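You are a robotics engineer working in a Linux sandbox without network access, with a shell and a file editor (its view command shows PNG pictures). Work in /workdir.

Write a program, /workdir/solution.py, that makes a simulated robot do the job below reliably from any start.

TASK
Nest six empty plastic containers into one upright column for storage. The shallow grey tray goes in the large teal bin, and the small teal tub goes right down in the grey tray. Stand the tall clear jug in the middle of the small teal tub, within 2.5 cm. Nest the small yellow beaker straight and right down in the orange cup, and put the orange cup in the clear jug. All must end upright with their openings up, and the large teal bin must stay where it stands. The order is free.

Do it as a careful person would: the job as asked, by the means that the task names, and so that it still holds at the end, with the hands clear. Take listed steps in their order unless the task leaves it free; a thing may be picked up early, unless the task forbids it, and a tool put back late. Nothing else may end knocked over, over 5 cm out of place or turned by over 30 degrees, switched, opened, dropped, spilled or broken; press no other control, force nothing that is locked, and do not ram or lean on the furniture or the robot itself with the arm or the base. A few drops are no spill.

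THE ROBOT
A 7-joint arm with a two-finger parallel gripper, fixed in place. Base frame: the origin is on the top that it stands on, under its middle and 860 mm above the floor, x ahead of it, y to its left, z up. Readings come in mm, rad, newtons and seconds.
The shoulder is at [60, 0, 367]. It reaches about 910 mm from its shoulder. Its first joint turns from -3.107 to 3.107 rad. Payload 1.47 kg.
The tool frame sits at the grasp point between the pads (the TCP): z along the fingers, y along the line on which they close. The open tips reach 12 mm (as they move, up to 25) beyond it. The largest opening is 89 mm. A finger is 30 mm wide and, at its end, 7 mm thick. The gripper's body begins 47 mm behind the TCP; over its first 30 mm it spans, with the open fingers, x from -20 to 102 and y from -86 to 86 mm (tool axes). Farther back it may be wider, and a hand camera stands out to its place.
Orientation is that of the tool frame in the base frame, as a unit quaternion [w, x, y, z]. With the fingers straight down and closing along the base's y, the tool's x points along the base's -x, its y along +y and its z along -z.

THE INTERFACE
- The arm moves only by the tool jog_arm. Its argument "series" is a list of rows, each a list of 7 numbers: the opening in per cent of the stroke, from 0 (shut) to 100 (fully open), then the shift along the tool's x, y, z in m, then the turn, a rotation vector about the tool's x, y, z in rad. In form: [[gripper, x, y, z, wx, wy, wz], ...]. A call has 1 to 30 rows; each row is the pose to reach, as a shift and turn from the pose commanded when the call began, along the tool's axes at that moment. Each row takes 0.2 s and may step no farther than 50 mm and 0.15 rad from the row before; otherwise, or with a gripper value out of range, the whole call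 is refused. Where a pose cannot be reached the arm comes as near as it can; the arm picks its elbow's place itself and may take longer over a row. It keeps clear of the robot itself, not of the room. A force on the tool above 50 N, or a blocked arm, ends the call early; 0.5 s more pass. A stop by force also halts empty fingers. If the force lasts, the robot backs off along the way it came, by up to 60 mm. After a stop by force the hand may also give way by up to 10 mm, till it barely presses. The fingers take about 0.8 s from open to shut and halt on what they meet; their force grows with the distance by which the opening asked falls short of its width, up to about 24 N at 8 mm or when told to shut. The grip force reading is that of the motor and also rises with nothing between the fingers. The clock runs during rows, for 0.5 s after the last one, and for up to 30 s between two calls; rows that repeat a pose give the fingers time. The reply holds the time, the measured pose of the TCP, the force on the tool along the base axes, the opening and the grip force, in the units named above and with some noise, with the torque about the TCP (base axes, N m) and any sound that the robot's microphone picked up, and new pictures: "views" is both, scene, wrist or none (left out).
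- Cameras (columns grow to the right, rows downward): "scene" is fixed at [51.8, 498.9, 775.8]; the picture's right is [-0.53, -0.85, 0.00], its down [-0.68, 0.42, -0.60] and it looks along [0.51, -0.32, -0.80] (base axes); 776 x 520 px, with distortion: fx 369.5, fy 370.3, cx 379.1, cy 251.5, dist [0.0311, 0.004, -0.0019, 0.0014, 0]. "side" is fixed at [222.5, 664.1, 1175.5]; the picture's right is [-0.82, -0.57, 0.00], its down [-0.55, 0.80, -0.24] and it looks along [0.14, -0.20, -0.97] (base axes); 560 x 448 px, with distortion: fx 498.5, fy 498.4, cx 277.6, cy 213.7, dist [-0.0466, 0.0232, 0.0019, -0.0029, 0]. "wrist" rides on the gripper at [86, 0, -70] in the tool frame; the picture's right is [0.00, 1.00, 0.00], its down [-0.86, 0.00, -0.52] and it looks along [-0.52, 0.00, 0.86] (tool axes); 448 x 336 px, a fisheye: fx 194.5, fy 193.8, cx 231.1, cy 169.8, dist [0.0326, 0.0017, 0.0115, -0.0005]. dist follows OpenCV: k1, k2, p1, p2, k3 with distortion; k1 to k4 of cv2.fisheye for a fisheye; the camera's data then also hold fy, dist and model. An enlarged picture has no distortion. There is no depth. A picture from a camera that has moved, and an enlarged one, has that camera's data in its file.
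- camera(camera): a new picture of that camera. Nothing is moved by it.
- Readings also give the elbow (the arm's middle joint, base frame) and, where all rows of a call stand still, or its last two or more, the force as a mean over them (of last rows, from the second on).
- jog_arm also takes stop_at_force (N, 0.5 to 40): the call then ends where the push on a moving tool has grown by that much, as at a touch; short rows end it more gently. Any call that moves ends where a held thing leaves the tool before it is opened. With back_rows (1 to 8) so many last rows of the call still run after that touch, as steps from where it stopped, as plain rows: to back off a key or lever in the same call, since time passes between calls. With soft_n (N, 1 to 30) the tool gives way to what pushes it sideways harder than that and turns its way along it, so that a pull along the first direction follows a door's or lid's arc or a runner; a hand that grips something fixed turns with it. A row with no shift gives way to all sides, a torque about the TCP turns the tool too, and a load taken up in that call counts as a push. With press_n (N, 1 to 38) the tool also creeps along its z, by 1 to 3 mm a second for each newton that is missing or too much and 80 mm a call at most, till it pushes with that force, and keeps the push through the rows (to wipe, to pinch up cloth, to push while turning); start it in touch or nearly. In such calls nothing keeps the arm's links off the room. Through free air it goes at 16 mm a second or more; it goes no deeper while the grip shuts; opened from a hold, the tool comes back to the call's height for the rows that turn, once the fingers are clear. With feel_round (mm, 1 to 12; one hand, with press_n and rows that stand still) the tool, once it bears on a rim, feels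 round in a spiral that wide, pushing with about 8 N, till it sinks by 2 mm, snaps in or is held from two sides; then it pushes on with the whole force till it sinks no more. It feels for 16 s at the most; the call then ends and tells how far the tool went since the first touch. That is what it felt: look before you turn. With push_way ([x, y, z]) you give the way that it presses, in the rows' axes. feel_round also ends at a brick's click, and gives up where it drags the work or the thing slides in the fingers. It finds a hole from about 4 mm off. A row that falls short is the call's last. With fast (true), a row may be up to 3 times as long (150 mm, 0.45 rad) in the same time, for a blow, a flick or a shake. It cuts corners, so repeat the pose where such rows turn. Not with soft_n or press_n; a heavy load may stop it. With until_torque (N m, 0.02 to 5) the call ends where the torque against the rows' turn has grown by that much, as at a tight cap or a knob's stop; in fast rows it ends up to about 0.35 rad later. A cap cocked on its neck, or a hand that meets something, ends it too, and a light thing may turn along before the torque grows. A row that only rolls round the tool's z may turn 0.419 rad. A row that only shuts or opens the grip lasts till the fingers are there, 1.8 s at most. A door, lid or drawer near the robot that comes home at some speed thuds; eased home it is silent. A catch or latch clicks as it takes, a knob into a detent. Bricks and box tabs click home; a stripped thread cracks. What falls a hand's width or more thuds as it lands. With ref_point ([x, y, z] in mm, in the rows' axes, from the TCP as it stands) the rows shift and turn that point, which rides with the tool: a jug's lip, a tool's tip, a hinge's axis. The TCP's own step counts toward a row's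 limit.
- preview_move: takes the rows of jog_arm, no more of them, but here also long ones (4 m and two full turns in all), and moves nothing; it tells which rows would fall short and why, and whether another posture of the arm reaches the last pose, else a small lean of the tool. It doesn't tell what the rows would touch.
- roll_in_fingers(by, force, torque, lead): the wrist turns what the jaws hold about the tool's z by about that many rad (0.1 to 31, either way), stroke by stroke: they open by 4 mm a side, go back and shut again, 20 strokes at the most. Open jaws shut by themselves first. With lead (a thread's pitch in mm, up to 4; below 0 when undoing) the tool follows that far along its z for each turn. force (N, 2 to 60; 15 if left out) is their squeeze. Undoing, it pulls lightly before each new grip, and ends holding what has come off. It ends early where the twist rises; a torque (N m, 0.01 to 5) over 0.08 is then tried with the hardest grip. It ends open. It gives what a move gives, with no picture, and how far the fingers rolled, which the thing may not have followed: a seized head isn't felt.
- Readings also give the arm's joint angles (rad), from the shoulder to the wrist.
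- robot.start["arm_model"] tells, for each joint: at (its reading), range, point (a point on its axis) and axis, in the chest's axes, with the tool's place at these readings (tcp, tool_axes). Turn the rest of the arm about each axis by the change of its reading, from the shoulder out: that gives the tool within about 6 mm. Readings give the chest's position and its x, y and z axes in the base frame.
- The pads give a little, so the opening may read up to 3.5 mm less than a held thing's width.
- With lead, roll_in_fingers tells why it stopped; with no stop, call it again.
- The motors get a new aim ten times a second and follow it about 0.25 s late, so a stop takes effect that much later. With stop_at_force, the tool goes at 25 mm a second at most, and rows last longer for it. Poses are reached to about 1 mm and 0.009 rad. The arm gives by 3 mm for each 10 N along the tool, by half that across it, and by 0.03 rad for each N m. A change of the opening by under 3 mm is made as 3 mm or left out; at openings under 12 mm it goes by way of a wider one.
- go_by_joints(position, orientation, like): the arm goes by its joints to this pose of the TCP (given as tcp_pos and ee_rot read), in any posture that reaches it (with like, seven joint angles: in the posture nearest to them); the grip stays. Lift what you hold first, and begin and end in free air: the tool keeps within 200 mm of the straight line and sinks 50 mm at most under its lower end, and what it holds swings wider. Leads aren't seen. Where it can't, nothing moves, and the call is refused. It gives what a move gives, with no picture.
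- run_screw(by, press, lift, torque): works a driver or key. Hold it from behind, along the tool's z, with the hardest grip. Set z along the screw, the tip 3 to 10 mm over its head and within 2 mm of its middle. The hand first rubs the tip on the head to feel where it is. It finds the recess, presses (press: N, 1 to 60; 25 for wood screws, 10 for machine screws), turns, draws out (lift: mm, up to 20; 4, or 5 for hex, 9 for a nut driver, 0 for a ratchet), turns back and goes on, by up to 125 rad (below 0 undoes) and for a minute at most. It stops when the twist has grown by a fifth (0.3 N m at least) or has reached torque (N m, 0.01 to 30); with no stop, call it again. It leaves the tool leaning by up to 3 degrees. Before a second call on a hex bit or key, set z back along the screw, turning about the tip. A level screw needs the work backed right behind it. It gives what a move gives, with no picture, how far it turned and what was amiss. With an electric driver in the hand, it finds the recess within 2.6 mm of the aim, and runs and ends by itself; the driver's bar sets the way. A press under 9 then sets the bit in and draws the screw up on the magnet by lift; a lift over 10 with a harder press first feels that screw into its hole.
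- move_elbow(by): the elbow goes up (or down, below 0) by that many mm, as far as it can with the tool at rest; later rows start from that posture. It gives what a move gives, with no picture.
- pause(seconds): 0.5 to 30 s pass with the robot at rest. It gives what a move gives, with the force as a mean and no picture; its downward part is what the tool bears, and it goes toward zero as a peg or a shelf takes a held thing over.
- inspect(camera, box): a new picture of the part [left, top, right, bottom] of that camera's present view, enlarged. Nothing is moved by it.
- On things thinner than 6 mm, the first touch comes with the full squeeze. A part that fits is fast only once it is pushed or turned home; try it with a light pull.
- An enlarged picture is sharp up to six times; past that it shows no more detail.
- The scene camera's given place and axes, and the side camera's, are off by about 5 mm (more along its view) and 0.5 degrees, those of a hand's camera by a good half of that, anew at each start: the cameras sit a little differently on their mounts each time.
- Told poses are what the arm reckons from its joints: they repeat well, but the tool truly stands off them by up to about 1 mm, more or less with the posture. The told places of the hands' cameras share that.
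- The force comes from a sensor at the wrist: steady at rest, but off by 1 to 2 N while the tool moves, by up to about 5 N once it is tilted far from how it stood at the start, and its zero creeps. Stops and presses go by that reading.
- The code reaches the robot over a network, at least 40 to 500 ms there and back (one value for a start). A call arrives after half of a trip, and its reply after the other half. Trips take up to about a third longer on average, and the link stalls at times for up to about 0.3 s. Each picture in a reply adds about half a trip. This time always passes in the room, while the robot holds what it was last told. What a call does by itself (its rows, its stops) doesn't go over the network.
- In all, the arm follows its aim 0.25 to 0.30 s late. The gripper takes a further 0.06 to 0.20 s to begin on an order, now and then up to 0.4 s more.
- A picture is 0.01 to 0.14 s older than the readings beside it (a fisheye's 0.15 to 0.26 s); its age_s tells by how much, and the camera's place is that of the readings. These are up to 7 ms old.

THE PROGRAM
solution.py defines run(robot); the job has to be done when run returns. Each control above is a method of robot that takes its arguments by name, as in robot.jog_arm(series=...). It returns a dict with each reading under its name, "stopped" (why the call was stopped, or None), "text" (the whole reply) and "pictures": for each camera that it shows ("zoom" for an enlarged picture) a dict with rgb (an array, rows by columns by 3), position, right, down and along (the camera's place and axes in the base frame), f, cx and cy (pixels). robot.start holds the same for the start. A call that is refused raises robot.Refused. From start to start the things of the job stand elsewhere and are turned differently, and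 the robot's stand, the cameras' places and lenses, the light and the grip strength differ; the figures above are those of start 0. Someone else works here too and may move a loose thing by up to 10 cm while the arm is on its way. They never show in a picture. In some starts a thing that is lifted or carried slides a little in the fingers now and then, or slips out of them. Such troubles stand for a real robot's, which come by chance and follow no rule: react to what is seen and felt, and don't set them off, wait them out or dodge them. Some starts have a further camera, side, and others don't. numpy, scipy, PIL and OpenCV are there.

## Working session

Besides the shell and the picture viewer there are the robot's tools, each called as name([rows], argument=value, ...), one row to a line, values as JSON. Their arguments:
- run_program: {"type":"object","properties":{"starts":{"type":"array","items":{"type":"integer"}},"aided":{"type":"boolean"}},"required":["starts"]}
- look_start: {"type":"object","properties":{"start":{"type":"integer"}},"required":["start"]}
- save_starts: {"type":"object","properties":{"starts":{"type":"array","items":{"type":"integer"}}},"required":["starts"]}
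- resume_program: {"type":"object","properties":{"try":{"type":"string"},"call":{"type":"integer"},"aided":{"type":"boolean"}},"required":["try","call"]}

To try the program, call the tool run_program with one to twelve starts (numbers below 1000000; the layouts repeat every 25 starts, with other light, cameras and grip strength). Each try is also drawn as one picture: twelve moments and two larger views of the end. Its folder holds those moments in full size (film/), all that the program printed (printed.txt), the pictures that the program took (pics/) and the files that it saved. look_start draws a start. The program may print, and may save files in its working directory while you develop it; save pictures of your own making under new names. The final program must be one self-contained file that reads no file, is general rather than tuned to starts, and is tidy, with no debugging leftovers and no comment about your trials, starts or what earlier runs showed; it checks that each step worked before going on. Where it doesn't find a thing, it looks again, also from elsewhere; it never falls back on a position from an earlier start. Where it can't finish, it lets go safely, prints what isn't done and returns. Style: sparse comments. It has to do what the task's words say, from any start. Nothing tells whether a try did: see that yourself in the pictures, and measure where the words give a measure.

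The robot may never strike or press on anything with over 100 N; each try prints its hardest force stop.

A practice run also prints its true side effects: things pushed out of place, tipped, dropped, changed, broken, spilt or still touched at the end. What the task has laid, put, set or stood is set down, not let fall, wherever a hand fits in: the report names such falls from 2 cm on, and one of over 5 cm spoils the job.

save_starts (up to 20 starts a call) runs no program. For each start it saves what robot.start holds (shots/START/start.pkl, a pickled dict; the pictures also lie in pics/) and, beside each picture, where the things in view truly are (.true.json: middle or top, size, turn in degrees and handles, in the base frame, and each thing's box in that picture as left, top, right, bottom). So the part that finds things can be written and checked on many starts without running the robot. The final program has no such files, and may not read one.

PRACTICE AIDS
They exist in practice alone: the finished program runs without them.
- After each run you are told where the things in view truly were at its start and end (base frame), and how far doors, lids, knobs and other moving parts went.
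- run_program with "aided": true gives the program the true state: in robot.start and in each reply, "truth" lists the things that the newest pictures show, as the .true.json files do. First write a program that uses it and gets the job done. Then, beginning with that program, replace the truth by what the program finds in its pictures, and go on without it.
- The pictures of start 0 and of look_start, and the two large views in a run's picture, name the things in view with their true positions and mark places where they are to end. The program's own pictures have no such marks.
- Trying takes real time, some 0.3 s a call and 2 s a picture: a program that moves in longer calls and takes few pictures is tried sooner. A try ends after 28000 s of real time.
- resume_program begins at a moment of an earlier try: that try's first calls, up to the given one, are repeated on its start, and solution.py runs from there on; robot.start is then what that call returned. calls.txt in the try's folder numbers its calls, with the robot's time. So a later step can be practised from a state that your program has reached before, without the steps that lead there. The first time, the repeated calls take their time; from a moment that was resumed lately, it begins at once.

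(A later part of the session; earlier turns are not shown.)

```bash
cd /workdir && cat src/c_vision.py src/d_arm.py
```

```text
# ---------------------------------------------------------------- seeing

# Per colour: weights on red, green and blue whose least sum is its tint, and the share of the brightness that counts.
TINTS = {
    "teal": ([[-1.0, 0.5, 0.5]], 0.20),
    "grey": ([[-0.65, 0.0, 1.0], [0.8, 0.0, -0.36]], 0.17),
    "blue": ([[-0.15, -0.85, 1.0]], -0.03),
    "orange": ([[1.0, -1.0, -0.3]], 0.15),
    "yellow": ([[-0.5, 1.5, -1.25]], 0.22),
}
# Corners of a lip's cross-section, outward from the wall and up from the rim.
BEAD = np.array([[-3.2, -1.7], [-2.7, -0.5], [-1.6, 0.0], [-0.5, -0.5], [0.0, -1.7]])
BEVEL = np.array([[-2.1, -1.3], [-1.3, 0.1], [3.1, -3.6]])
LIPS = {"cup": BEVEL, "beaker": BEVEL, "jug": np.array([[0.0, -3.6], [-0.2, -0.3], [3.3, -3.5]])}


def tint(rgb, colour):
    return (rgb @ np.float32(TINTS[colour][0]).T).min(-1)


def likeness(rgb, colour):
    share = tint(rgb, colour) / (rgb.max(-1) + 20)
    return np.clip(0.5 + (share - TINTS[colour][1]) / 0.12, 0, 1)


class View:
    """A picture with its camera. What lies outside the lens or behind these points of the hand is NaN."""

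    def __init__(self, picture, mount=np.eye(4), hand=np.zeros((0, 3))):
        self.lens = picture
        self.told = np.eye(4)
        self.told[:3] = np.column_stack([picture[key] for key in ("right", "down", "along", "position")])
        self.pose = self.told @ mount
        self.rgb = cv2.GaussianBlur(np.float32(picture["rgb"][..., :3]), (0, 0), 0.6)
        shown = np.ones(self.rgb.shape[:2], np.uint8)
        if picture.get("model") == "fisheye":
            lit = cv2.findNonZero(np.uint8(cv2.blur(self.rgb.max(-1), (5, 5)) > 12))
            shown = cv2.erode(cv2.fillConvexPoly(shown * 0, cv2.convexHull(lit), 1), np.ones((11, 11), np.uint8))
        hand = hand[(hand - self.eye) @ self.pose[:3, 2] > 30]
        for (u, v), distance in zip(self.project(hand), np.linalg.norm(hand - self.eye, axis=1)):
            cv2.circle(shown, (int(u), int(v)), int(6 * picture["f"] / distance), 0, -1)
        self.rgb[shown == 0] = np.nan

    @property
    def eye(self):
        return self.pose[:3, 3]

    def project(self, points):
        x, y, z = np.moveaxis(apply(inv(self.pose), points), -1, 0)
        k = self.lens.get("dist")
        if self.lens.get("model") == "fisheye":
            r = np.hypot(x, y) + 1e-9
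            angle = np.minimum(np.arctan2(r, z), 1.7)
            stretch = angle * np.polyval([*k[::-1], 1], angle ** 2) / r
            a, b = x * stretch, y * stretch
        else:
            a, b = x / np.maximum(z, 1e-3), y / np.maximum(z, 1e-3)
            if k is not None:
                r = np.minimum(a * a + b * b, 2.5)
                stretch = np.polyval([k[4], k[1], k[0], 1], r) + 2 * (k[2] * b + k[3] * a)
                a, b = a * stretch + k[3] * r, b * stretch + k[2] * r
        f = self.lens["f"]
        return np.stack([f * a + self.lens["cx"], self.lens.get("fy", f) * b + self.lens["cy"]], -1)

    def sample(self, points):
        """Colours at a grid of points; NaN outside the picture."""
        pixels = np.float32(np.clip(self.project(points), -10, 9999))
        return cv2.remap(self.rgb, pixels, None, cv2.INTER_LINEAR, borderValue=(np.nan,) * 3)

    def hidden(self, points, poses):
        """Which points lie behind a wall or the floor of these containers."""
        hidden = np.zeros(len(points), bool)
        for name, T in poses.items():
            shape, back = SHAPES[name], inv(T)
            start, eye = apply(back, points), apply(back, self.eye)
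            low, high = (np.clip((z - start[:, 2]) / (eye[2] - start[:, 2]), 0, 1) for z in (0, shape.height))
            t = np.linspace(low, high, 10).T[..., None]
            d = shape.outside(start[:, None] * (1 - t) + eye * t)
            hidden |= (low != high) & (d.min(1) < 4) & ((d.max(1) > -shape.wall) | (start[:, 2] < 0))
        return hidden


def outline(name, T, view, others):
    """The container's edges in view: points, the way across each from its bright side, and which are tint edges."""
    shape, up = SHAPES[name], np.array([0, 0, 1.0])
    eye = apply(inv(T), view.eye)
    foot, out = shape.ring(0, 0, max(2.5, shape.span / 25))
    section = LIPS.get(name, BEAD)
    lip = foot[:, None] + out[:, None] * section[:, :1] + up * (shape.height + section[:, 1:])

    def across(points):
        return unit(np.cross(points - eye, np.cross(up, out)))

    def beyond(a, b):
        return ((a - eye) * across(b)).sum(1)

    extent = (lip * across(lip.mean(1))[:, None]).sum(2)
    outer, inner = (lip[np.arange(len(lip)), pick(extent, 1)] for pick in (np.argmax, np.argmin))
    bottom = foot - out * (shape.taper * shape.height + 0.6) + up * 0.5
    floor = foot - out * 4.4 + up * 5.5
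    backed = beyond(bottom, outer) > 1
    clear, everywhere = name == "jug", np.ones(len(foot), bool)
    through = floor + (eye - floor) * (shape.height - FLOOR) / (eye[2] - FLOOR)
    edges = [(outer, 1, ~backed | clear, everywhere), (inner, -1, everywhere & clear, everywhere),
             (bottom, 1, everywhere, (beyond(bottom, outer) > 3) & (not clear)),
             (floor, 1, ~everywhere, (shape.outside(through) < -WALL - 4) & (not shape.round))]
    points = apply(T, np.vstack([p[shown] for p, _, _, shown in edges]))
    ways = np.vstack([sign * across(p)[shown] for p, sign, _, shown in edges]) @ T[:3, :3].T
    tinted = np.concatenate([kind[shown] for _, _, kind, shown in edges])
    keep = np.isfinite(view.sample(points[None])[0, :, 0]) & ~view.hidden(points, others)
    keep &= points[:, 2] > -20
    return points[keep], ways[keep], tinted[keep]


def contrast(view, colour, points, ways, tinted, offsets):
    """How clearly an edge of this colour shows at each offset across each expected edge."""
    along = np.cross(unit(points - view.eye), ways)
    lines = points[:, None] + ways[:, None] * offsets[:, None]
    rgb = sum(view.sample(lines + s * along[:, None]) for s in (-1, 0, 1)) / 3
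    pixel = np.median(np.linalg.norm(points - view.eye, axis=1)) / view.lens["f"]
    step = offsets[1] - offsets[0]
    width = max(0.7, 0.8 * pixel, step) / step
    taps = np.arange(-int(2.5 * width), int(2.5 * width) + 1)
    side = np.maximum(-taps, 0) * np.exp(-0.5 * (taps / width) ** 2)
    before, after = (correlate1d(rgb, w / side.sum(), axis=1, mode="nearest") for w in (side, side[::-1]))
    fall = np.where(tinted[:, None], tint(before, colour) - tint(after, colour), (before - after).mean(-1))
    level = (before + after).max(-1) / 2 + 40
    return np.nan_to_num(np.maximum(fall, 0) / level), np.nan_to_num(likeness(before, colour))


class Fit:
    """A container's pose fitted to its edges in a view.

    It may shift along and turn about the axes of frame; slack says how readily, in mm at its edge.
    """

    def __init__(self, name, T, view, others, frame, slack, span):
        self.name, self.start, self.view, self.others, self.frame = name, T, view, others, frame
        self.lever = SHAPES[name].span
        self.slack, self.change = np.array(slack, float), np.zeros(6)
        self.support = self.count = 0
        while span >= 2:
            self.search(np.flatnonzero(self.slack >= 50), span)
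            self.search(np.flatnonzero((self.slack >= 10) & (self.slack < 50)), 2 * span)
            span /= 2.5
        for window in (2.0, 1.2, 1.2):
            self.refine(window)

    @property
    def pose(self):
        moved = shift(*self.change[:3]) @ turn(*self.change[3:] / self.lever)
        return self.frame @ moved @ inv(self.frame) @ self.start

    def scan(self, offsets):
        """For each edge point: a pixel's size there, how it moves with the pose, and what shows across it."""
        points, ways, tinted = outline(self.name, self.pose, self.view, self.others)
        if len(points) < 10:
            return None
        pixel = np.linalg.norm(points - self.view.eye, axis=1) / self.view.lens["f"]
        local, way = apply(inv(self.frame), points) - self.change[:3], ways @ self.frame[:3, :3]
        slopes = np.hstack([way, np.cross(local, way) / self.lever])
        return pixel, slopes, *contrast(self.view, SHAPES[self.name].colour, points, ways, tinted, offsets)

    def search(self, axes, span):
        step = max(0.4, span / 16) if self.slack[axes].max(initial=0) >= 50 else max(0.4, span / 40)
        if not len(axes) or not (scan := self.scan(step * np.arange(-40, 41))):
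            return
        _, slopes, fall, alike = scan
        merit = maximum_filter1d(alike * fall / (fall + 0.12), 3)
        grid = np.array(list(product(np.linspace(-span, span, 15), repeat=len(axes))))
        places = np.clip(np.rint(grid @ slopes[:, axes].T / step).astype(int) + 40, 0, 80)
        scores = merit[np.arange(len(merit)), places].mean(1) - 0.02 * np.linalg.norm(grid, axis=1) / span
        self.change[axes] += grid[scores.argmax()]

    def refine(self, window):
        offsets = 0.25 * np.arange(-32, 33)
        self.support = self.count = 0
        if not (scan := self.scan(offsets)):
            return
        pixel, slopes, fall, alike = scan
        width = window * np.maximum(1, pixel)
        crest = (fall >= maximum_filter1d(fall, 5)) * fall * alike
        best = (crest * np.exp(-0.5 * (offsets / width[:, None]) ** 2)).argmax(1)
        strength, miss = crest[np.arange(len(best)), best], offsets[best]
        weights = (strength / (strength + 0.1)) ** 2 / (1 + (2 * miss / width) ** 2) / (0.5 + pixel) ** 2
        self.change += np.linalg.solve(slopes.T @ (weights[:, None] * slopes) + np.diag(self.slack ** -2),
                                       slopes.T @ (weights * miss) - self.change / self.slack ** 2)
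        # Support is the share of edges found, among those that fix the least certain direction.
        found, level = (strength > 0.03) & (np.abs(miss) < 1.3 * width), slopes[:, np.flatnonzero(self.slack >= 50)[:2]]
        self.support = eigvalsh(level[found].T @ level[found] + 3 * np.eye(2), level.T @ level + 5 * np.eye(2))[0]
        self.count = len(miss)


def rim_edges(name, view, plane):
    """For each of TURNS, a map of the edges of the container's colour that face that way in this plane."""
    colour, small, large = SHAPES[name].colour, np.ones((3, 3), np.uint8), np.ones((7, 7), np.uint8)
    rgb = view.sample(plane)
    gate = cv2.erode(np.float32(np.isfinite(rgb[..., 0])), large)
    rgb = cv2.GaussianBlur(np.nan_to_num(rgb), (0, 0), 0.7)
    shade = tint(rgb, colour)
    if name == "jug":
        shade = 2 * cv2.morphologyEx(shade, cv2.MORPH_TOPHAT, large)
    else:
        gate *= cv2.dilate(cv2.erode(likeness(rgb, colour), small), large)
    gx, gy = (-cv2.Sobel(shade, cv2.CV_32F, k, 1 - k) / 4 / (rgb.max(-1) + 40) for k in (1, 0))
    size = np.hypot(gx, gy) + 1e-6
    merit = gate * size / (size + 0.1)
    facing = (np.maximum((gx * c + gy * s) / size, 0) for c, s in np.float32([np.cos(TURNS), np.sin(TURNS)]).T)
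    return np.array([cv2.dilate(merit * (f * f) * (f * f), small) for f in facing])


def candidates(name, views, centre=(500, 0), reach=(500, 900), count=3, cell=3.0):
    """The likeliest upright poses of a container in this part of the bench, best first."""
    shape = SHAPES[name]
    xs, ys = (np.arange(c - r, c + r, cell) for c, r in zip(centre, reach))
    plane = np.dstack([*np.meshgrid(xs, ys), np.full((len(ys), len(xs)), shape.height)])
    maps = sum(rim_edges(name, view, plane) for view in views)
    pad = int(shape.span / cell) + 3
    maps = np.pad([cv2.GaussianBlur(m, (0, 0), 1) for m in maps], ((0, 0), (pad, pad), (pad, pad)))
    points, normals = shape.ring(0, 3 if shape.round else 0, shape.span / 7)
    yaws = [0] if shape.round else np.arange(0, 180, 4) * DEG
    scores = np.zeros((len(yaws), len(ys), len(xs)), np.float32)
    for score, yaw in zip(scores, yaws):
        ways = np.rint((np.arctan2(normals[:, 1], normals[:, 0]) + yaw) / TURNS[1]).astype(int) % len(TURNS)
        for way, (i, j, _) in zip(ways, np.rint(apply(turn(z=yaw), points) / cell).astype(int) + pad):
            score += maps[way, j:j + len(ys), i:i + len(xs)] / len(points)
    best, found = scores.max(0), []
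    for _ in range(count):
        j, i = np.unravel_index(best.argmax(), best.shape)
        found.append(shift(xs[i], ys[j]) @ turn(z=yaws[scores[:, j, i].argmax()]))
        cv2.circle(best, (int(i), int(j)), int(25 / cell), -1, -1)
    return found

# ---------------------------------------------------------------- the arm

class Arm:
    def __init__(self, robot):
        self.robot = robot
        self.reading = robot.start
        self.aim = self.pose
        self.opening = STROKE
        self.holding = False

    @property
    def pose(self):
        w, x, y, z = self.reading["ee_rot"]
        T = shift(*self.reading["tcp_pos"])
        T[:3, :3] = Rotation.from_quat([x, y, z, w]).as_matrix()
        return T

    @property
    def width(self):
        return self.reading["gripper_width"]

    @property
    def roll(self):
        """The hand's roll, on the side of the last joint's stop where that joint is now."""
        last = self.reading["joint angles"][6]
        return wrap(roll(self.aim) + last) - last

    def send(self, poses, **options):
        """Runs through the poses, one a row; returns why the arm stopped early, if it did."""
        for first in range(0, len(poses), 30):
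            part, back = poses[first:first + 30], inv(self.aim)
            rows = [[100 * self.opening / STROKE, *((back @ T)[:3, 3] / 1000), *rotvec(back @ T)] for T in part]
            self.reading = self.robot.jog_arm(series=np.array(rows).tolist(), **options)
            stopped = self.reading["stopped"]
            # Rows count from the commanded pose, which is only known through the measured one.
            off, angle = apart(part[-1], self.pose)
            self.aim = blend(part[-1], self.pose, 1 if stopped or off > 4 or angle > 0.04 else 0.3)
            if self.holding and (self.width < 1 or "left the tool" in (stopped or "")):
                raise Dropped("it slipped out of the fingers")
            if stopped:
                return stopped
        return None

    def follow(self, legs, step=40.0):
        """Follows each leg with a soft start and stop, at up to step mm a row."""
        rows, here = [], self.aim
        for leg in legs:
            way = [here] + leg
            lengths = [max(d / step, angle / (0.0033 * step), 1e-6) for d, angle in map(apart, way, way[1:])]
            marks = np.concatenate([[0], np.cumsum(lengths)])
            speeds = [0.25, 0.6] + [1.0] * max(0, int(np.ceil(marks[-1] - 1.7))) + [0.6, 0.25]
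            for s in np.cumsum(speeds) / sum(speeds) * marks[-1]:
                k = min(np.searchsorted(marks, s, "right"), len(way) - 1) - 1
                rows.append(blend(way[k], way[k + 1], (s - marks[k]) / lengths[k]))
            here = leg[-1]
        stopped = self.send(rows + [here])
        if stopped:
            raise Trouble(stopped)
        off, angle = apart(here, self.pose)
        if off > 5 or angle > 0.05:
            raise Trouble("the arm fell short")

    def move(self, goal, step=25.0):
        self.follow([[goal]], step)

    def feel(self, goal, step=4.0, force=4.0):
        """Goes straight to the goal, unless it touches something first; returns whether it did."""
        off, angle = apart(self.aim, goal)
        count = int(max(off / step, angle / 0.03)) + 1
        way = [blend(self.aim, goal, k / count) for k in range(1, count + 1)]
        return self.send(way, stop_at_force=force) is not None

    def jaws(self, opening):
        self.opening = float(np.clip(opening, 0, STROKE))
        self.send([self.aim] * 2)


def blend(A, B, t):
    T = A @ turn(*(t * rotvec(inv(A) @ B)))
    T[:3, 3] = (1 - t) * A[:3, 3] + t * B[:3, 3]
    return T
```

```bash
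cd /workdir && cat src/e_job.py src/z_dev.py build.sh summ.py
```

```text
# ---------------------------------------------------------------- the bench

# Slack of a fit along x, y and z and about them.
STANDING = (99, 99, 15, 0.05, 0.05, 99)
ASKEW = (99, 99, 30, 30, 30, 99)
NUDGED = (99, 99, 0.3, 0.05, 0.05, 99)
PINCHED = (50, 1.5, 50, 2, 50, 2)


def upright(T):
    return shift(*T[:3, 3]) @ turn(z=heading(T))


class Bench:
    """What is known of the containers, and the looking that keeps it true."""

    def __init__(self, robot, arm):
        self.robot, self.arm = robot, arm
        self.poses = {}
        self.load = {}
        self.mount = np.eye(4)
        self.fixed = [camera for camera in ("scene", "side") if camera in robot.start["pictures"]]
        lens = robot.start["pictures"]["wrist"]
        self.wide, self.wide_tool = View(lens), arm.pose

    def hand(self):
        return apply(self.arm.pose, hand_points(round(self.arm.width)))

    def view(self, camera="wrist"):
        picture = self.robot.camera(camera=camera)["pictures"][camera]
        return View(picture, self.mount if camera == "wrist" else np.eye(4), self.hand())

    def close_up(self, name):
        points = apply(self.wide_tool @ inv(self.arm.pose) @ self.poses[name], SHAPES[name].surface)
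        pixels, size = self.wide.project(points), self.wide.rgb.shape[1::-1]
        box = np.clip([pixels.min(0) - 18, pixels.max(0) + 18], 0, size).astype(int).ravel().tolist()
        return View(self.robot.inspect(camera="wrist", box=box)["pictures"]["zoom"], self.mount, self.hand())

    def contents(self, name):
        return [n for n in SHAPES if holds(name, n, self.poses)]

    def outermost(self):
        return [n for n in self.poses if not any(holds(outer, n, self.poses) for outer in self.poses)]

    def record(self, name, T):
        """Notes a container's pose; what it holds goes with it."""
        if name in self.poses:
            turned = wrap(heading(T) - heading(self.poses[name]))
            T = T @ turn(z=-turned if SHAPES[name].round else np.pi * (abs(turned) > np.pi / 2))
            for n in self.contents(name):
                self.poses[n] = T @ inv(self.poses[name]) @ self.poses[n]
        self.poses[name] = T

    def fit(self, name, view, slack, span, T=None):
        T = self.poses[name] if T is None else T
        others = {n: P for n, P in self.poses.items() if n != name}
        others.update({n: self.arm.pose @ P for n, P in self.load.items()})
        slack = (*slack[:5], 0.05) if SHAPES[name].round else slack
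        return Fit(name, T, view, others, T @ shift(z=SHAPES[name].height), slack, span)

    def travel(self, goal, least_height=0.0):
        points = [hand_points(round(width)) for width in {self.arm.width, max(self.arm.width, self.arm.opening)}]
        points += [apply(P, SHAPES[n].surface) for n, P in self.load.items()]
        legs = safe_route(self.arm.aim, self.arm.roll, goal, np.vstack(points), self.poses, least_height)
        self.arm.follow(legs, 32 if self.load else 42)

    def look(self, name, rolled=0.0):
        """Measures a container from close above; returns the view, or None if it is not there."""
        for _ in range(3):
            before = self.poses[name]
            self.arm.opening = STROKE
            self.travel(viewpoint(name, before, self.poses, rolled), 200)
            view = self.close_up(name)
            fit = self.fit(name, view, STANDING, 20, upright(before))
            if fit.support < 0.85 and not SHAPES[name].round:
                fit = max(fit, self.fit(name, view, ASKEW, 20), key=lambda f: f.support * f.count)
            if fit.support < 0.72 or fit.count < 60 or fit.pose[2, 3] < -15:
                return None
            self.record(name, fit.pose)
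            if apart(before, self.poses[name])[0] < 15:
                break
        return view

    def overview(self, azimuth):
        """Views of the bench in this direction, from two high poses of the hand and from the fixed cameras."""
        views = []
        self.arm.opening = STROKE
        for radius, height, tilt in ((380, 450, 5 * DEG), (600, 430, 25 * DEG)):
            station = turn(z=azimuth) @ shift(radius, 0, height) @ turn(y=-tilt) @ FINGERS_DOWN
            self.travel(shift(SHOULDER[0]) @ station, 400)
            views.append(self.view())
        return views + [self.view(camera) for camera in self.fixed]

    def find(self, names, azimuth):
        """Searches the bench for these containers, from further sides if need be."""
        missing = list(names)
        for aside in (0, 0.6, -0.6):
            views = self.overview(azimuth + aside)
            guesses = {name: candidates(name, views) for name in missing}
            for name, poses in guesses.items():
                self.record(name, poses[0])
            missing = [name for name, poses in guesses.items() if not any(self.holds_up(name, T) for T in poses)]
            if not missing:
                return
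        raise Lost(f"not found upright: {', '.join(missing)}")

    def holds_up(self, name, T):
        self.record(name, T)
        try:
            return self.look(name) is not None
        except NoWay:
            return False

    def survey(self):
        views = [View(picture, hand=self.hand()) for picture in self.robot.start["pictures"].values()]
        self.find(SHAPES, np.median([polar(candidates(name, views, count=1)[0])[1] for name in SHAPES]) + 0.1)
        self.calibrate()

    def calibrate(self):
        """Finds how the hand's camera sits on its mount: views of the cup from three sides have to agree."""
        for _ in range(3):
            slopes, misses = [], []
            for rolled in (0.0, 1.6, -1.6):
                if view := self.look("cup", rolled):
                    slopes.append(np.hstack([-view.pose[:3, :3], np.eye(3, 2)]))
                    misses.append(self.poses["cup"][:3, 3])
            if len(slopes) == 3:
                answer, misfit = np.linalg.lstsq(np.vstack(slopes), np.concatenate(misses), rcond=None)[:2]
                if misfit.sum() < 12:
                    self.mount = shift(*answer[:3])
                    return
            self.confirm("cup")
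        raise Lost("the hand's camera gives no consistent views of the cup")

    def confirm(self, name):
        """Measures a container and what shows of its contents afresh, searching for it if it has moved."""
        if self.look(name) is None:
            self.find([name], polar(self.poses[name])[1])

    def spot(self, name):
        """Finds a container that has been moved a little, without travelling; returns whether it did."""
        views = [self.view(camera) for camera in ("wrist", *self.fixed)]
        for T in candidates(name, views, self.poses[name][:2, 3], (300, 300)):
            fit = self.fit(name, views[0], STANDING, 16, T)
            if fit.support > 0.6 and fit.count > 50:
                self.record(name, fit.pose)
                return True
        return False


# ---------------------------------------------------------------- the job

class Job:
    def __init__(self, robot):
        self.arm = Arm(robot)
        self.bench = Bench(robot, self.arm)
        self.poses = self.bench.poses
        self.failed = []

    def seated(self, name, into):
        if not holds(into, name, self.poses):
            return False
        local = inv(self.poses[into]) @ self.poses[name]
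        centred = name != "jug" or np.hypot(*local[:2, 3]) < 15
        return centred and local[2, 3] < FLOOR + 4 and slant(self.poses[name]) < 4 * DEG

    def unfinished(self):
        return [(name, into) for name, into in STEPS if not self.seated(name, into)]

    def rise(self):
        """Goes straight up until the fingers are clear of the containers around them."""
        here = self.arm.aim
        tops = [T[2, 3] + SHAPES[n].height for n, T in self.poses.items()
                if SHAPES[n].outside(apply(inv(T), here[:3, 3])) < 70]
        height = max(tops, default=0) + 55 - here[2, 3]
        if height > 25:
            self.arm.follow([[shift(z=20) @ here]], 8)
        if height > 0:
            self.arm.move(shift(z=height) @ here)

    def hover(self, name, into, wary):
        """Brings the open fingers just above a grip, and makes sure that the container is still below them."""
        bench = self.bench
        grip = best_grip(name, into, self.poses, self.failed)
        if grip is None:
            raise Trouble(f"there is no way to grip the {name}")
        self.arm.opening = JAWS[name][0]
        for _ in range(3):
            bench.travel(shift(z=DEPTH[name] + 22) @ grip.tool, 190 * (self.arm.aim[2, 3] > 190))
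            view, before = bench.view(), self.poses[name]
            fit = bench.fit(name, view, (99, 99, 2, 0.05, 0.05, 99), 12)
            if fit.support < 0.42 or fit.count < 40:
                raise Trouble(f"the {name} has been moved")
            bench.record(name, fit.pose)
            grip.tool = self.poses[name] @ inv(before) @ grip.tool
            if not reachable(grip.tool) and wrist_distance(grip.tool) > WRIST_RANGE[1] + 3:
                raise Trouble(f"the {name} has been moved")
            if apart(before, self.poses[name])[0] < 5:
                break
        for other in bench.outermost() if wary else []:
            if other == name or apart(self.poses[other], grip.tool)[0] > 300:
                continue
            fit = bench.fit(other, view, NUDGED, 10)
            if fit.count > 80 and fit.support < 0.15:
                raise Trouble(f"the {other} has been moved")
        return grip

    def pick(self, name, grip):
        arm, (least, most) = self.arm, JAWS[name][1]
        arm.move(shift(z=DEPTH[name] + 12) @ grip.tool)
        if arm.feel(grip.tool, 5):
            self.failed.append(grip.tool)
            raise Trouble(f"the hand touched something above the {name}")
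        arm.jaws(0)
        if not least < arm.width < most:
            self.failed.append(grip.tool)
            arm.jaws(max(JAWS[name][0], arm.width + 8))
            raise Trouble(f"the fingers did not shut on the {name}")
        taken = inv(grip.hold) @ inv(self.poses[name])
        self.bench.load = {n: taken @ self.poses.pop(n) for n in [name] + self.bench.contents(name)}
        arm.holding = True
        arm.move(shift(z=25) @ arm.aim, 12)
        self.watch_load(name, self.bench.view())

    def watch_load(self, name, view):
        """Measures how the container sits in the fingers."""
        tool, load = self.arm.pose, self.bench.load
        fits = (Fit(name, tool @ load[name], view, self.poses, tool, PINCHED, span) for span in (10, 25))
        fit = next((fit for fit in fits if fit.support > 0.3), None)
        if fit is None:
            raise Trouble(f"the {name} sits badly in the fingers")
        slid = inv(tool) @ fit.pose @ inv(load[name])
        load.update({n: slid @ P for n, P in load.items()})

    def watch_target(self, into, view):
        """Checks that the container below is still where it was measured."""
        fit = self.bench.fit(into, view, NUDGED, 8)
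        if fit.count > 60 and fit.support < 0.3:
            self.arm.move(shift(z=110) @ self.arm.aim)
            if not self.bench.spot(into):
                raise Trouble(f"the {into} has been moved")
        elif fit.count > 60 and fit.support > 0.5 and (SHAPES[into].round or apart(fit.start, fit.pose)[0] > 4):
            self.bench.record(into, fit.pose)

    def line_up(self, name, into):
        """Brings the load over its seat and corrects until both agree; returns the tool's pose at the seat."""
        arm, shape = self.arm, SHAPES[name]
        for attempt in range(6):
            hold = inv(self.bench.load[name])
            seat = best_seat(name, into, hold, self.poses, arm.aim)[1]
            if seat is None:
                raise Trouble(f"there is no way to seat the {name}")
            top = max(apply(T, SHAPES[n].surface)[:, 2].max() for n, T in self.poses.items()
                      if n == into or holds(n, into, self.poses))
            above = shift(z=top + 14 - apply(seat, shape.surface)[:, 2].min()) @ seat @ hold
            off, angle = apart(arm.aim, above)
            if attempt and off < 4 and angle < 2 * DEG:
                arm.move(above)
                return seat @ hold
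            self.bench.travel(above)
            view = self.bench.view()
            self.watch_load(name, view)
            self.watch_target(into, view)
        raise Trouble(f"the {name} does not stay in line with the {into}")

    def place(self, name, into):
        arm = self.arm
        for _ in range(3):
            goal = self.line_up(name, into)
            above = arm.aim
            if not arm.feel(shift(z=9) @ goal, 5):
                arm.feel(shift(z=-5) @ goal, 2, 3)
                return self.release(name)
            arm.move(above)
            view = self.bench.view()
            self.watch_load(name, view)
            self.watch_target(into, view)
        raise Trouble(f"the {name} does not go down into the {into}")

    def release(self, name, level=None):
        arm = self.arm
        self.poses.update({n: arm.pose @ P for n, P in self.bench.load.items()})
        self.bench.load, arm.holding = {}, False
        arm.jaws(max(JAWS[name][2], arm.width + 5))

    def put_back(self, name, grip):
        self.bench.travel(shift(z=30) @ grip.tool)
        self.arm.feel(shift(z=-6) @ grip.tool, 3, 3)
        self.release(name)

    def settle(self, name, level):
        """Expects a container that was let go to stand upright at this level below."""
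        T = self.poses[name]
        x, y, _ = apply(T, np.array([0, 0, SHAPES[name].height / 2]))
        self.bench.record(name, shift(x, y, level) @ turn(z=heading(T)))

    def nest(self, name, into, wary):
        bench = self.bench
        bench.confirm(into)
        bench.confirm(name)
        level = self.poses[name][2, 3]
        grip = self.hover(name, into, wary)
        try:
            try:
                self.pick(name, grip)
                self.place(name, into)
                level = self.poses[into][2, 3] + FLOOR
            except Dropped:
                raise
            except Trouble:
                if bench.load:
                    self.put_back(name, grip)
                raise
        finally:
            if bench.load:
                self.release(name)
            self.settle(name, level)
            self.rise()
        self.check(name, into)

    def check(self, name, into):
        """Measures where the container has come to stand."""
        if name not in ("beaker", "cup"):
            return self.bench.confirm(name)
        view = self.bench.look(into)
        fit = view and self.bench.fit(name, view, STANDING, 20)
        if fit and fit.support > 0.6 and fit.count > 30:
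            self.bench.record(name, fit.pose)
        else:
            self.bench.find([name], polar(self.poses[name])[1])

    def run(self):
        self.bench.survey()
        tries = dict.fromkeys(STEPS, 0)
        while steps := self.unfinished():
            name, into = step = steps[0]
            if tries[step] == 5:
                raise Lost(f"the {name} could not be put in the {into}")
            try:
                for other in self.bench.outermost() if tries[step] else []:
                    self.bench.confirm(other)
                if not self.seated(name, into):
                    self.nest(name, into, wary=not tries[step])
            except Trouble as trouble:
                print(f"Trying again: {trouble}.")
                self.rise()
            tries[step] += 1


def run(robot):
    job = Job(robot)
    try:
        job.run()
    except (Lost, Trouble, robot.Refused) as reason:
        print(f"Stopped: {reason}.")
    for name, into in job.unfinished():
        print(f"Not done: the {name} is not seated in the {into}.")


import pickle, traceback, sys, time
TRUE={'bin':'room caddy','tray':'lotion tray','tub':'capsule tub','jug':'litre jug','cup':'measuring cup','beaker':'small beaker'}
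LOG=[]; ST={'job':None,'truth':{},'depth':0,'last':None}
def say(*a):
    j=ST['job']; print('%4.0f'%(j.arm.reading['time'] if j else 0),*a,file=open('say.txt','a'))
def brief(T): return '%s y%.0f t%.1f'%(np.round(T[:3,3],1),heading(T)/DEG,slant(T)/DEG)
def tru(n):
    t=ST['truth'].get(TRUE[n]); return ' TRUE %s y%d t%d'%(t['centre'],t['yaw'],t['tilt']) if t else ''
class Spy:
    def __init__(s,r): s.r=r; s.start=r.start; s.Refused=r.Refused
    def keep(s,o,cam):
        for t in o.get('truth') or []:
            if 'size' in t: ST['truth'][t['name']]=t
        c=list(o['pictures'].values())[0]; j=ST['job']; f=sys._getframe(3)
        tag=f.f_code.co_name+' '+str(f.f_locals.get('name',''))
        LOG.append(dict(tag=tag,cam=cam,meta={k:v for k,v in c.items() if k!='rgb'},png=cv2.imencode('.png',c['rgb'])[1],truth=o.get('truth'),tool=j.arm.pose,width=j.arm.width,poses=dict(j.poses),load=dict(j.bench.load),mount=j.bench.mount,time=j.arm.reading['time']))
        return o
    def camera(s,**k): return s.keep(s.r.camera(**k),k['camera'])
    def inspect(s,**k): return s.keep(s.r.inspect(**k),k['camera'])
    def jog_arm(s,**k):
        o=s.r.jog_arm(**k)
        if o['stopped']: say('   stop:',o['stopped'][:90],o['tcp_pos'],o['wrist_force'],o['gripper_width'],o.get('sound') or '')
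        return o
    def __getattr__(s,k): return getattr(s.r,k)
_fit=Fit.__init__
def fit_init(s,name,T,*a):
    _fit(s,name,T,*a); f=sys._getframe(1)
    while f.f_code.co_name in('fit','<genexpr>'): f=f.f_back
    P=s.pose@shift(z=SHAPES[name].height/2)
    if f.f_code.co_name=='hover' and name!=f.f_locals['name'] and (s.support>.4 or s.count<80): return
    say('  fit #%d %s %s s%.2f n%d'%(len(LOG)-1,f.f_code.co_name,name,s.support,s.count),np.round(s.change,1),brief(P),tru(name))
Fit.__init__=fit_init
def trace(cls,m,after=None):
    g=getattr(cls,m)
    def w(s,*a,**k):
        say(m,*[x for x in a if isinstance(x,(str,list))])
        try: r=g(s,*a,**k)
        except Exception as e: say('  RAISED in',m,repr(e)); raise
        if after: say('  ->',after(s,r,*a))
        return r
    setattr(cls,m,w)
trace(Job,'nest'); trace(Job,'put_back'); trace(Bench,'find'); trace(Bench,'spot')
trace(Bench,'calibrate',lambda s,r:(np.round(s.mount[:3,3],1),np.round(rotvec(s.mount)/DEG,2)))
trace(Job,'hover',lambda s,g,*a:'grip cost %.1f roll %.0f slant %.0f/%.0f wd %.0f hold %s'%(g.cost,roll(g.tool)/DEG,slant(g.tool@FINGERS_DOWN)/DEG,slant(g.hold@FINGERS_DOWN)/DEG,wrist_distance(g.tool),np.round(g.hold[:3,3])))
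trace(Job,'pick',lambda s,r,*a:(s.arm.width,s.arm.reading['wrist_force']))
trace(Job,'line_up',lambda s,r,*a:'goal %s wd %.0f'%(np.round(r[:3,3],1),wrist_distance(r)))
trace(Job,'release',lambda s,r,n,*a:(brief(s.poses[n]),s.arm.reading['tcp_pos'],s.arm.reading['wrist_force']))
_Job=Job.__init__
def job_init(s,r): _Job(s,r); ST['job']=s
Job.__init__=job_init
_run=run
def run(robot):
    t0=time.process_time()
    try: _run(Spy(robot))
    except Exception: traceback.print_exc(file=sys.stdout); say(traceback.format_exc())
    finally:
        j=ST['job']; say('END cpu %.0f'%(time.process_time()-t0),j.unfinished(),{n:brief(T) for n,T in j.poses.items()}); pickle.dump(LOG,open('log.pkl','wb'))
cd /workdir; cat src/a_geom.py src/b_plan.py src/c_vision.py src/d_arm.py src/e_job.py > solution.py
[ "$1" = dev ] && cat src/z_dev.py >> solution.py
python3 -c "import ast;ast.parse(open('solution.py').read())"; wc -l solution.py
import sys,glob,re
for d in sorted(glob.glob(f'runs/{sys.argv[1]}_start*'),key=lambda p:int(p.split('start')[1])):
    L=open(d+'/say.txt').read().splitlines()
    print('==',d,L[-1][:60] if 'END' in L[-1] else 'NO END')
    last=None
    for l in L:
        m=re.search(r'fit #\d+ (\w+) (\w+) s([\d.]+) n(\d+)',l)
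        flag=('RAISED' in l and 'in nest' in l) or 'Traceback' in l or re.search(r' (put_back|spot|find \[)',l) or ('stop:' in l and 'as much as was asked' not in l)
        if m:
            s=float(m[3]); lim={'look':.85,'hover':.5,'watch_load':.42,'watch_target':.42,'check':.8}.get(m[1],.7)
            if s<lim and int(m[4])>0: flag=True
            t=re.search(r'\] \[([^\]]*)\] y\S+ t(\S+) +TRUE \[([^\]]*)\] y\S+ t(\d+)',l)
            if t and float(l[:4])>36:
                a=[float(x) for x in t[1].split()]; b=[float(x) for x in t[3].split(',')]
                if max(abs(x-y) for x,y in zip(a,b))>3.6 or abs(float(t[2])-float(t[4]))>2.5: flag=True
        if flag: print(re.sub(r' +',' ',l)[:175])
```

```bash
cd /workdir && ls runs/010_start14 runs/010_start14/film; sed -n 1,200p runs/010_start14/say.txt | cut -c1-200 | sed -n 20,45p; cat runs/010_start14/calls.txt | sed -n 28,50p | cut -c1-220
```

```text
runs/010_start14:
calls.txt
film
film.png
log.pkl
pics
printed.txt
say.txt
solution.py

runs/010_start14/film:
00_0s.png
01_10s.png
02_24s.png
03_36s.png
04_49s.png
05_61s.png
06_81s.png
07_91s.png
08_104s.png
09_114s.png
10_123s.png
11_132s.png
  61   fit #16 watch_load beaker s0.57 n106 [-0.3 -0.3  0.5 -0.1  0.1  0. ] [271.   38.2  58.4] y45 t0.6  TRUE [272.0, 39.0, 60.0] y-172 t0
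  61   -> (57.1, [-0.2, 0.0, -0.5])
  61 line_up beaker cup
  61    stop: stopped in row 4: the held thing left the tool; the commanded pose is now the measured one [272.1, 39.0, 182.6] [-0.1, 0.2, 0.0] 0.0 
  63   RAISED in line_up Dropped('it slipped out of the fingers')
  63 release beaker
  65   -> ('[271.5  37.9 101.3] y45 t0.6', [272.1, 38.9, 182.6], [-0.2, -0.1, 0.0])
  65   RAISED in nest Dropped('it slipped out of the fingers')
  69   fit #17 look bin s0.96 n396 [-0.5 -0.6 -5.4  0.   0.   0.1] [700.5 201.1  30.1] y-0 t0.0  TRUE [700.0, 200.0, 30.0] y180 t0
  73   fit #18 look tray s0.91 n396 [-0.6  0.7 -6.2  0.   0.  -0. ] [905.7 -60.8  20.9] y132 t0.0  TRUE [905.0, -61.0, 20.0] y-48 t0
  76   fit #19 look tub s0.98 n390 [-0.7  1.3 -5.9  0.   0.  -0. ] [572.5 -86.3  30.7] y93 t0.0  TRUE [572.0, -86.0, 30.0] y-87 t0
  79   fit #20 look jug s0.99 n276 [-0.8 -0.6 -6.2 -0.   0.  -0. ] [420.4  59.9  74.9] y-0 t0.0  TRUE [420.0, 60.0, 75.0] y180 t0
  81   fit #21 look cup s0.98 n174 [ 0.2 -0.2  0.2 -0.   0.   0. ] [ 412.5 -122.8   40.1] y0 t0.0  TRUE [412.0, -122.0, 40.0] y-177 t0
  84   fit #22 look beaker s0.06 n150 [ 0.4 -3.3  3.5  0.  -0.  -0. ] [273.8  35.9  37.7] y45 t0.0  TRUE [217.0, -6.0, 27.0] y137 t88
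  84 find ['beaker']
  96   fit #27 look beaker s0.20 n159 [ 4.6  6.4  6.3 -0.  -0.  -0. ] [220.7  -4.2  41.3] y45 t0.0  TRUE [217.0, -6.0, 27.0] y137 t88
  98   fit #28 look beaker s0.15 n150 [-18.3   0.2   2.7  -0.    0.   -0. ] [229.9 -12.8  37.7] y45 t0.0  TRUE [217.0, -6.0, 27.0] y137 t88
 100   fit #29 look beaker s0.16 n150 [15.7  8.   4.9  0.  -0.  -0. ] [230.4 -19.2  39.9] y45 t0.0  TRUE [217.0, -6.0, 27.0] y137 t88
 112   fit #34 look beaker s0.18 n155 [ 6.4  4.6  5.7 -0.  -0.   0. ] [220.3  -4.2  40.7] y45 t0.0  TRUE [217.0, -6.0, 27.0] y137 t88
 114   fit #35 look beaker s0.16 n155 [-6.3 -9.3  4.3 -0.  -0.  -0. ] [218.1   0.9  39.3] y45 t0.0  TRUE [217.0, -6.0, 27.0] y137 t88
 116   fit #36 look beaker s0.16 n150 [17.4  6.2  4.5  0.  -0.   0. ] [229.9 -19.3  39.5] y45 t0.0  TRUE [217.0, -6.0, 27.0] y137 t88
 128   fit #41 look beaker s0.16 n150 [ 8.7  4.9  4.2 -0.   0.  -0. ] [230.7 -17.4  39.2] y45 t0.0  TRUE [217.0, -6.0, 27.0] y137 t88
 130   fit #42 look beaker s0.05 n150 [-21.7 -12.5   1.3  -0.    0.    0. ] [245.5 -45.2  36.3] y45 t0.0  TRUE [217.0, -6.0, 27.0] y137 t88
 132   fit #43 look beaker s0.06 n160 [-21.   12.6   5.3  -0.   -0.    0. ] [183.2 -51.   40.3] y45 t0.0  TRUE [217.0, -6.0, 27.0] y137 t88
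 132   RAISED in find Lost('not found upright: beaker')
 132 END cpu 9 [('beaker', 'cup'), ('cup', 'jug'), ('tray', 'bin'), ('tub', 'tray'), ('jug', 'tub')] {'bin': '[7.005e+02 2.011e+02 1.000e-01] y-0 t0.0', 'tray': '[ 9.057e+02 -6.080e+01  9.000e-01] y13
28 49.6 s inspect
29 53.0 s jog_arm
30 53.2 s camera
31 55.0 s jog_arm
32 56.7 s jog_arm
33 58.9 s jog_arm
34 60.8 s jog_arm
35 61.0 s camera
36 62.7 s jog_arm
37 64.6 s jog_arm
38 69.1 s jog_arm
39 69.3 s inspect
40 72.6 s jog_arm
41 72.8 s inspect
42 75.9 s jog_arm
43 76.1 s inspect
44 78.8 s jog_arm
45 79.0 s inspect
46 81.4 s jog_arm
47 81.6 s inspect
48 84.0 s jog_arm
49 84.1 s inspect
50 88.2 s jog_arm
```

```bash
cd /workdir; cat dev.py logs.py mont.py; grep -n "jug" runs/010_start10/say.txt | cut -c1-200 | tail -50
```

```text
from logs import *
import json, glob, time, sys
from mont import mont
for f in ('a_geom','b_plan','c_vision'):
    try: exec(compile(open(f'src/{f}.py').read(),f,'exec'))
    except FileNotFoundError: pass
TRUE={'bin':'room caddy','tray':'lotion tray','tub':'capsule tub','jug':'litre jug','cup':'measuring cup','beaker':'small beaker'}
def tp(truth,n):
    for t in truth or []:
        if t['name']==TRUE[n] and 'size' in t: return shift(*t['centre'])@turn(z=t['yaw']*DEG)@shift(z=-t['size'][2]/2)
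def tt(truth,n):
    for t in truth or []:
        if t['name']==TRUE[n] and 'size' in t: return t
def mkview(e,mount=np.eye(4)):
    return View(e['c'],mount,apply(e['tool'],hand_points(round(e['width']))) if e['cam']=='wrist' else np.zeros((0,3)))
def draw(view,name,T,others={},im=None,sc=1):
    if im is None: im=cv2.resize(np.ascontiguousarray(view.lens['rgb'][...,::-1]),None,fx=sc,fy=sc,interpolation=cv2.INTER_CUBIC)
    p,w,t=outline(name,T,view,others)
    if len(p):
      for q,kk in zip((view.project(p)+.5)*sc-.5,t): cv2.circle(im,(int(round(q[0])),int(round(q[1]))),1,(0,0,255) if kk else (255,0,255),-1)
    return im
def rest(name): return [99,99,.01,.01,.01,.01 if SHAPES[name].round else 99]

def startview(st,k):
    w,x,y,z=st['ee_rot']; T=shift(*st['tcp_pos']); T[:3,:3]=Rotation.from_quat([x,y,z,w]).as_matrix()
    return View(st['pictures'][k],np.eye(4),apply(T,hand_points(89)))
import pickle, glob, cv2, numpy as np
def load(path):
    L=pickle.load(open(path,'rb'))
    for e in L:
        e['c']=dict(e['meta']); e['c']['rgb']=cv2.imdecode(e['png'],1)
    return L
ALL=sorted(glob.glob('runs/00[78]_start*/log.pkl'),key=lambda p:int(p.split('start')[1].split('/')[0]))
import sys,cv2,numpy as np
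def mont(ims,cols,size=None):
    if size: ims=[cv2.resize(i,size,interpolation=cv2.INTER_AREA if size[0]<i.shape[1] else cv2.INTER_CUBIC) for i in ims]
    h=max(i.shape[0] for i in ims); w=max(i.shape[1] for i in ims)
    rows=(len(ims)+cols-1)//cols
    M=np.zeros((rows*h,cols*w,3),np.uint8)
    for k,i in enumerate(ims):
        M[k//cols*h:k//cols*h+i.shape[0],k%cols*w:k%cols*w+i.shape[1]]=i
    return M
if __name__=='__main__':
    out=sys.argv[1]; cols=int(sys.argv[2]); sc=float(sys.argv[3])
    ims=[]
    for f in sys.argv[4:]:
        i=cv2.imread(f); i=cv2.resize(i,None,fx=sc,fy=sc,interpolation=cv2.INTER_AREA if sc<1 else cv2.INTER_CUBIC)
        cv2.putText(i,f[-28:],(3,12),0,0.4,(255,0,255),1); ims.append(i)
    cv2.imwrite(out,mont(ims,cols))
5:  28   fit #7 look jug s0.99 n276 [-1.6 -0.1  2.1  0.   0.  -0. ] [361.4  44.9  77.1] y-0 t0.0  TRUE [358.0, 43.0, 75.0] y-127 t0
31:  88 nest cup jug
32:  91   fit #19 look jug s0.99 n276 [-3.6 -1.8 -2.1  0.   0.  -0. ] [357.7  43.1  75. ] y-0 t0.0  TRUE [358.0, 43.0, 75.0] y-127 t0
34:  94 hover cup jug
40: 110 line_up cup jug
42: 116   fit #23 watch_target jug s0.97 n169 [-0.2  0.5 -0.  -0.  -0.   0. ] [357.6  43.6  75. ] y0 t0.0  TRUE [358.0, 43.0, 75.0] y-127 t0
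46: 135   fit #24 look jug s0.99 n276 [ 0.4 -0.4 -0.4  0.   0.  -0. ] [358.   43.2  74.6] y-0 t0.0  TRUE [358.0, 43.0, 75.0] y-127 t0
82: 229 nest jug tub
84: 236   fit #38 look jug s0.99 n276 [-0.3 -0.1  0.3  0.   0.   0. ] [357.7  43.   74.8] y0 t0.0  TRUE [358.0, 43.0, 75.0] y-127 t0
85: 236 hover jug tub
86: 239   fit #39 hover jug s0.87 n232 [-0.6  0.7 -0.2  0.  -0.  -0. ] [357.2  43.7  74.6] y-0 t0.0  TRUE [358.0, 43.0, 75.0] y-127 t0
88: 239 pick jug
89: 248   fit #40 watch_load jug s0.62 n159 [-2.2  0.1  0.7  1.4  1.5  0.2] [356.8  45.1  99.6] y-0 t2.0  TRUE [356.0, 44.0, 101.0] y-124 t1
91: 248 line_up jug tub
92: 254   fit #41 watch_load jug s0.72 n157 [-1.2 -0.1  2.1 -0.5  1.8 -0.1] [800.4 190.2 156.6] y-52 t1.9  TRUE [799.0, 189.0, 158.0] y-174 t1
94: 254   RAISED in line_up Trouble('there is no way to seat the jug')
95: 254 put_back jug
97: 264 release jug
99: 270   RAISED in nest Trouble('there is no way to seat the jug')
101: 280   fit #43 look jug s0.99 n276 [ 2.5 -3.  -0.   0.   0.   0. ] [361.1  41.7  74.8] y-0 t0.0  TRUE [361.0, 42.0, 75.0] y-125 t0
102: 280 nest jug tub
104: 290   fit #45 look jug s0.99 n276 [-0.1 -0.   0.1  0.   0.  -0. ] [361.   41.7  74.8] y-0 t0.0  TRUE [361.0, 42.0, 75.0] y-125 t0
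105: 290 hover jug tub
106: 293   fit #46 hover jug s0.89 n233 [-0.7  0.6 -0.2  0.  -0.   0. ] [360.4  42.3  74.6] y-0 t0.0  TRUE [361.0, 42.0, 75.0] y-125 t0
108: 293 pick jug
109: 301   fit #47 watch_load jug s0.70 n157 [-2.5  0.   1.5  1.2  1.3  0.1] [360.   43.3  98.7] y-0 t1.8  TRUE [360.0, 42.0, 100.0] y-123 t1
111: 301 line_up jug tub
112: 308   fit #48 watch_load jug s0.74 n155 [-1.1 -0.2  1.5 -0.1  1.5 -0. ] [800.7 190.2 156.9] y-51 t1.5  TRUE [800.0, 188.0, 159.0] y-171 t1
114: 308   RAISED in line_up Trouble('there is no way to seat the jug')
115: 308 put_back jug
117: 318 release jug
119: 323   RAISED in nest Trouble('there is no way to seat the jug')
121: 332   fit #50 look jug s0.99 n276 [ 2.3 -3.2 -0.1  0.   0.   0. ] [362.9  41.   74.7] y-0 t0.0  TRUE [363.0, 41.0, 75.0] y-120 t0
122: 332 nest jug tub
124: 341   fit #52 look jug s0.99 n276 [-0.   0.2  0.2  0.   0.   0. ] [362.9  41.2  74.9] y-0 t0.0  TRUE [363.0, 41.0, 75.0] y-120 t0
125: 341 hover jug tub
126: 344   fit #53 hover jug s0.87 n232 [-0.4  0.6 -0.7  0.  -0.  -0. ] [362.5  41.8  74.2] y-0 t0.0  TRUE [363.0, 41.0, 75.0] y-120 t0
128: 344 pick jug
129: 352   fit #54 watch_load jug s0.64 n160 [-2.5 -0.3  0.3  0.8  1.3  0.1] [361.7  42.9  99.1] y-0 t1.5  TRUE [361.0, 41.0, 101.0] y-117 t0
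131: 352 line_up jug tub
132: 359   fit #55 watch_load jug s0.61 n157 [-0.5 -0.2  0.3  0.5 -0.9  0.1] [799.4 190.8 157.1] y-37 t1.4  TRUE [799.0, 188.0, 159.0] y-154 t1
136: 367 release jug
138: 376   fit #56 look jug s0.99 n276 [ 1.3 -2.5 -0.1 -0.   0.  -0. ] [800.5 187.1  87.7] y-37 t0.0  TRUE [801.0, 187.0, 87.0] y-154 t0
139: 376 END cpu 17 [] {'bin': '[8.124e+02 1.914e+02 3.000e-01] y8 t0.0', 'tray': '[799.1 189.7   4.5] y-171 t0.0', 'tub': '[800.  190.3   8.8] y-172 t0.0', 'jug': '[800.5 187.1  12.7] y-37 t0.0', 'cu
```

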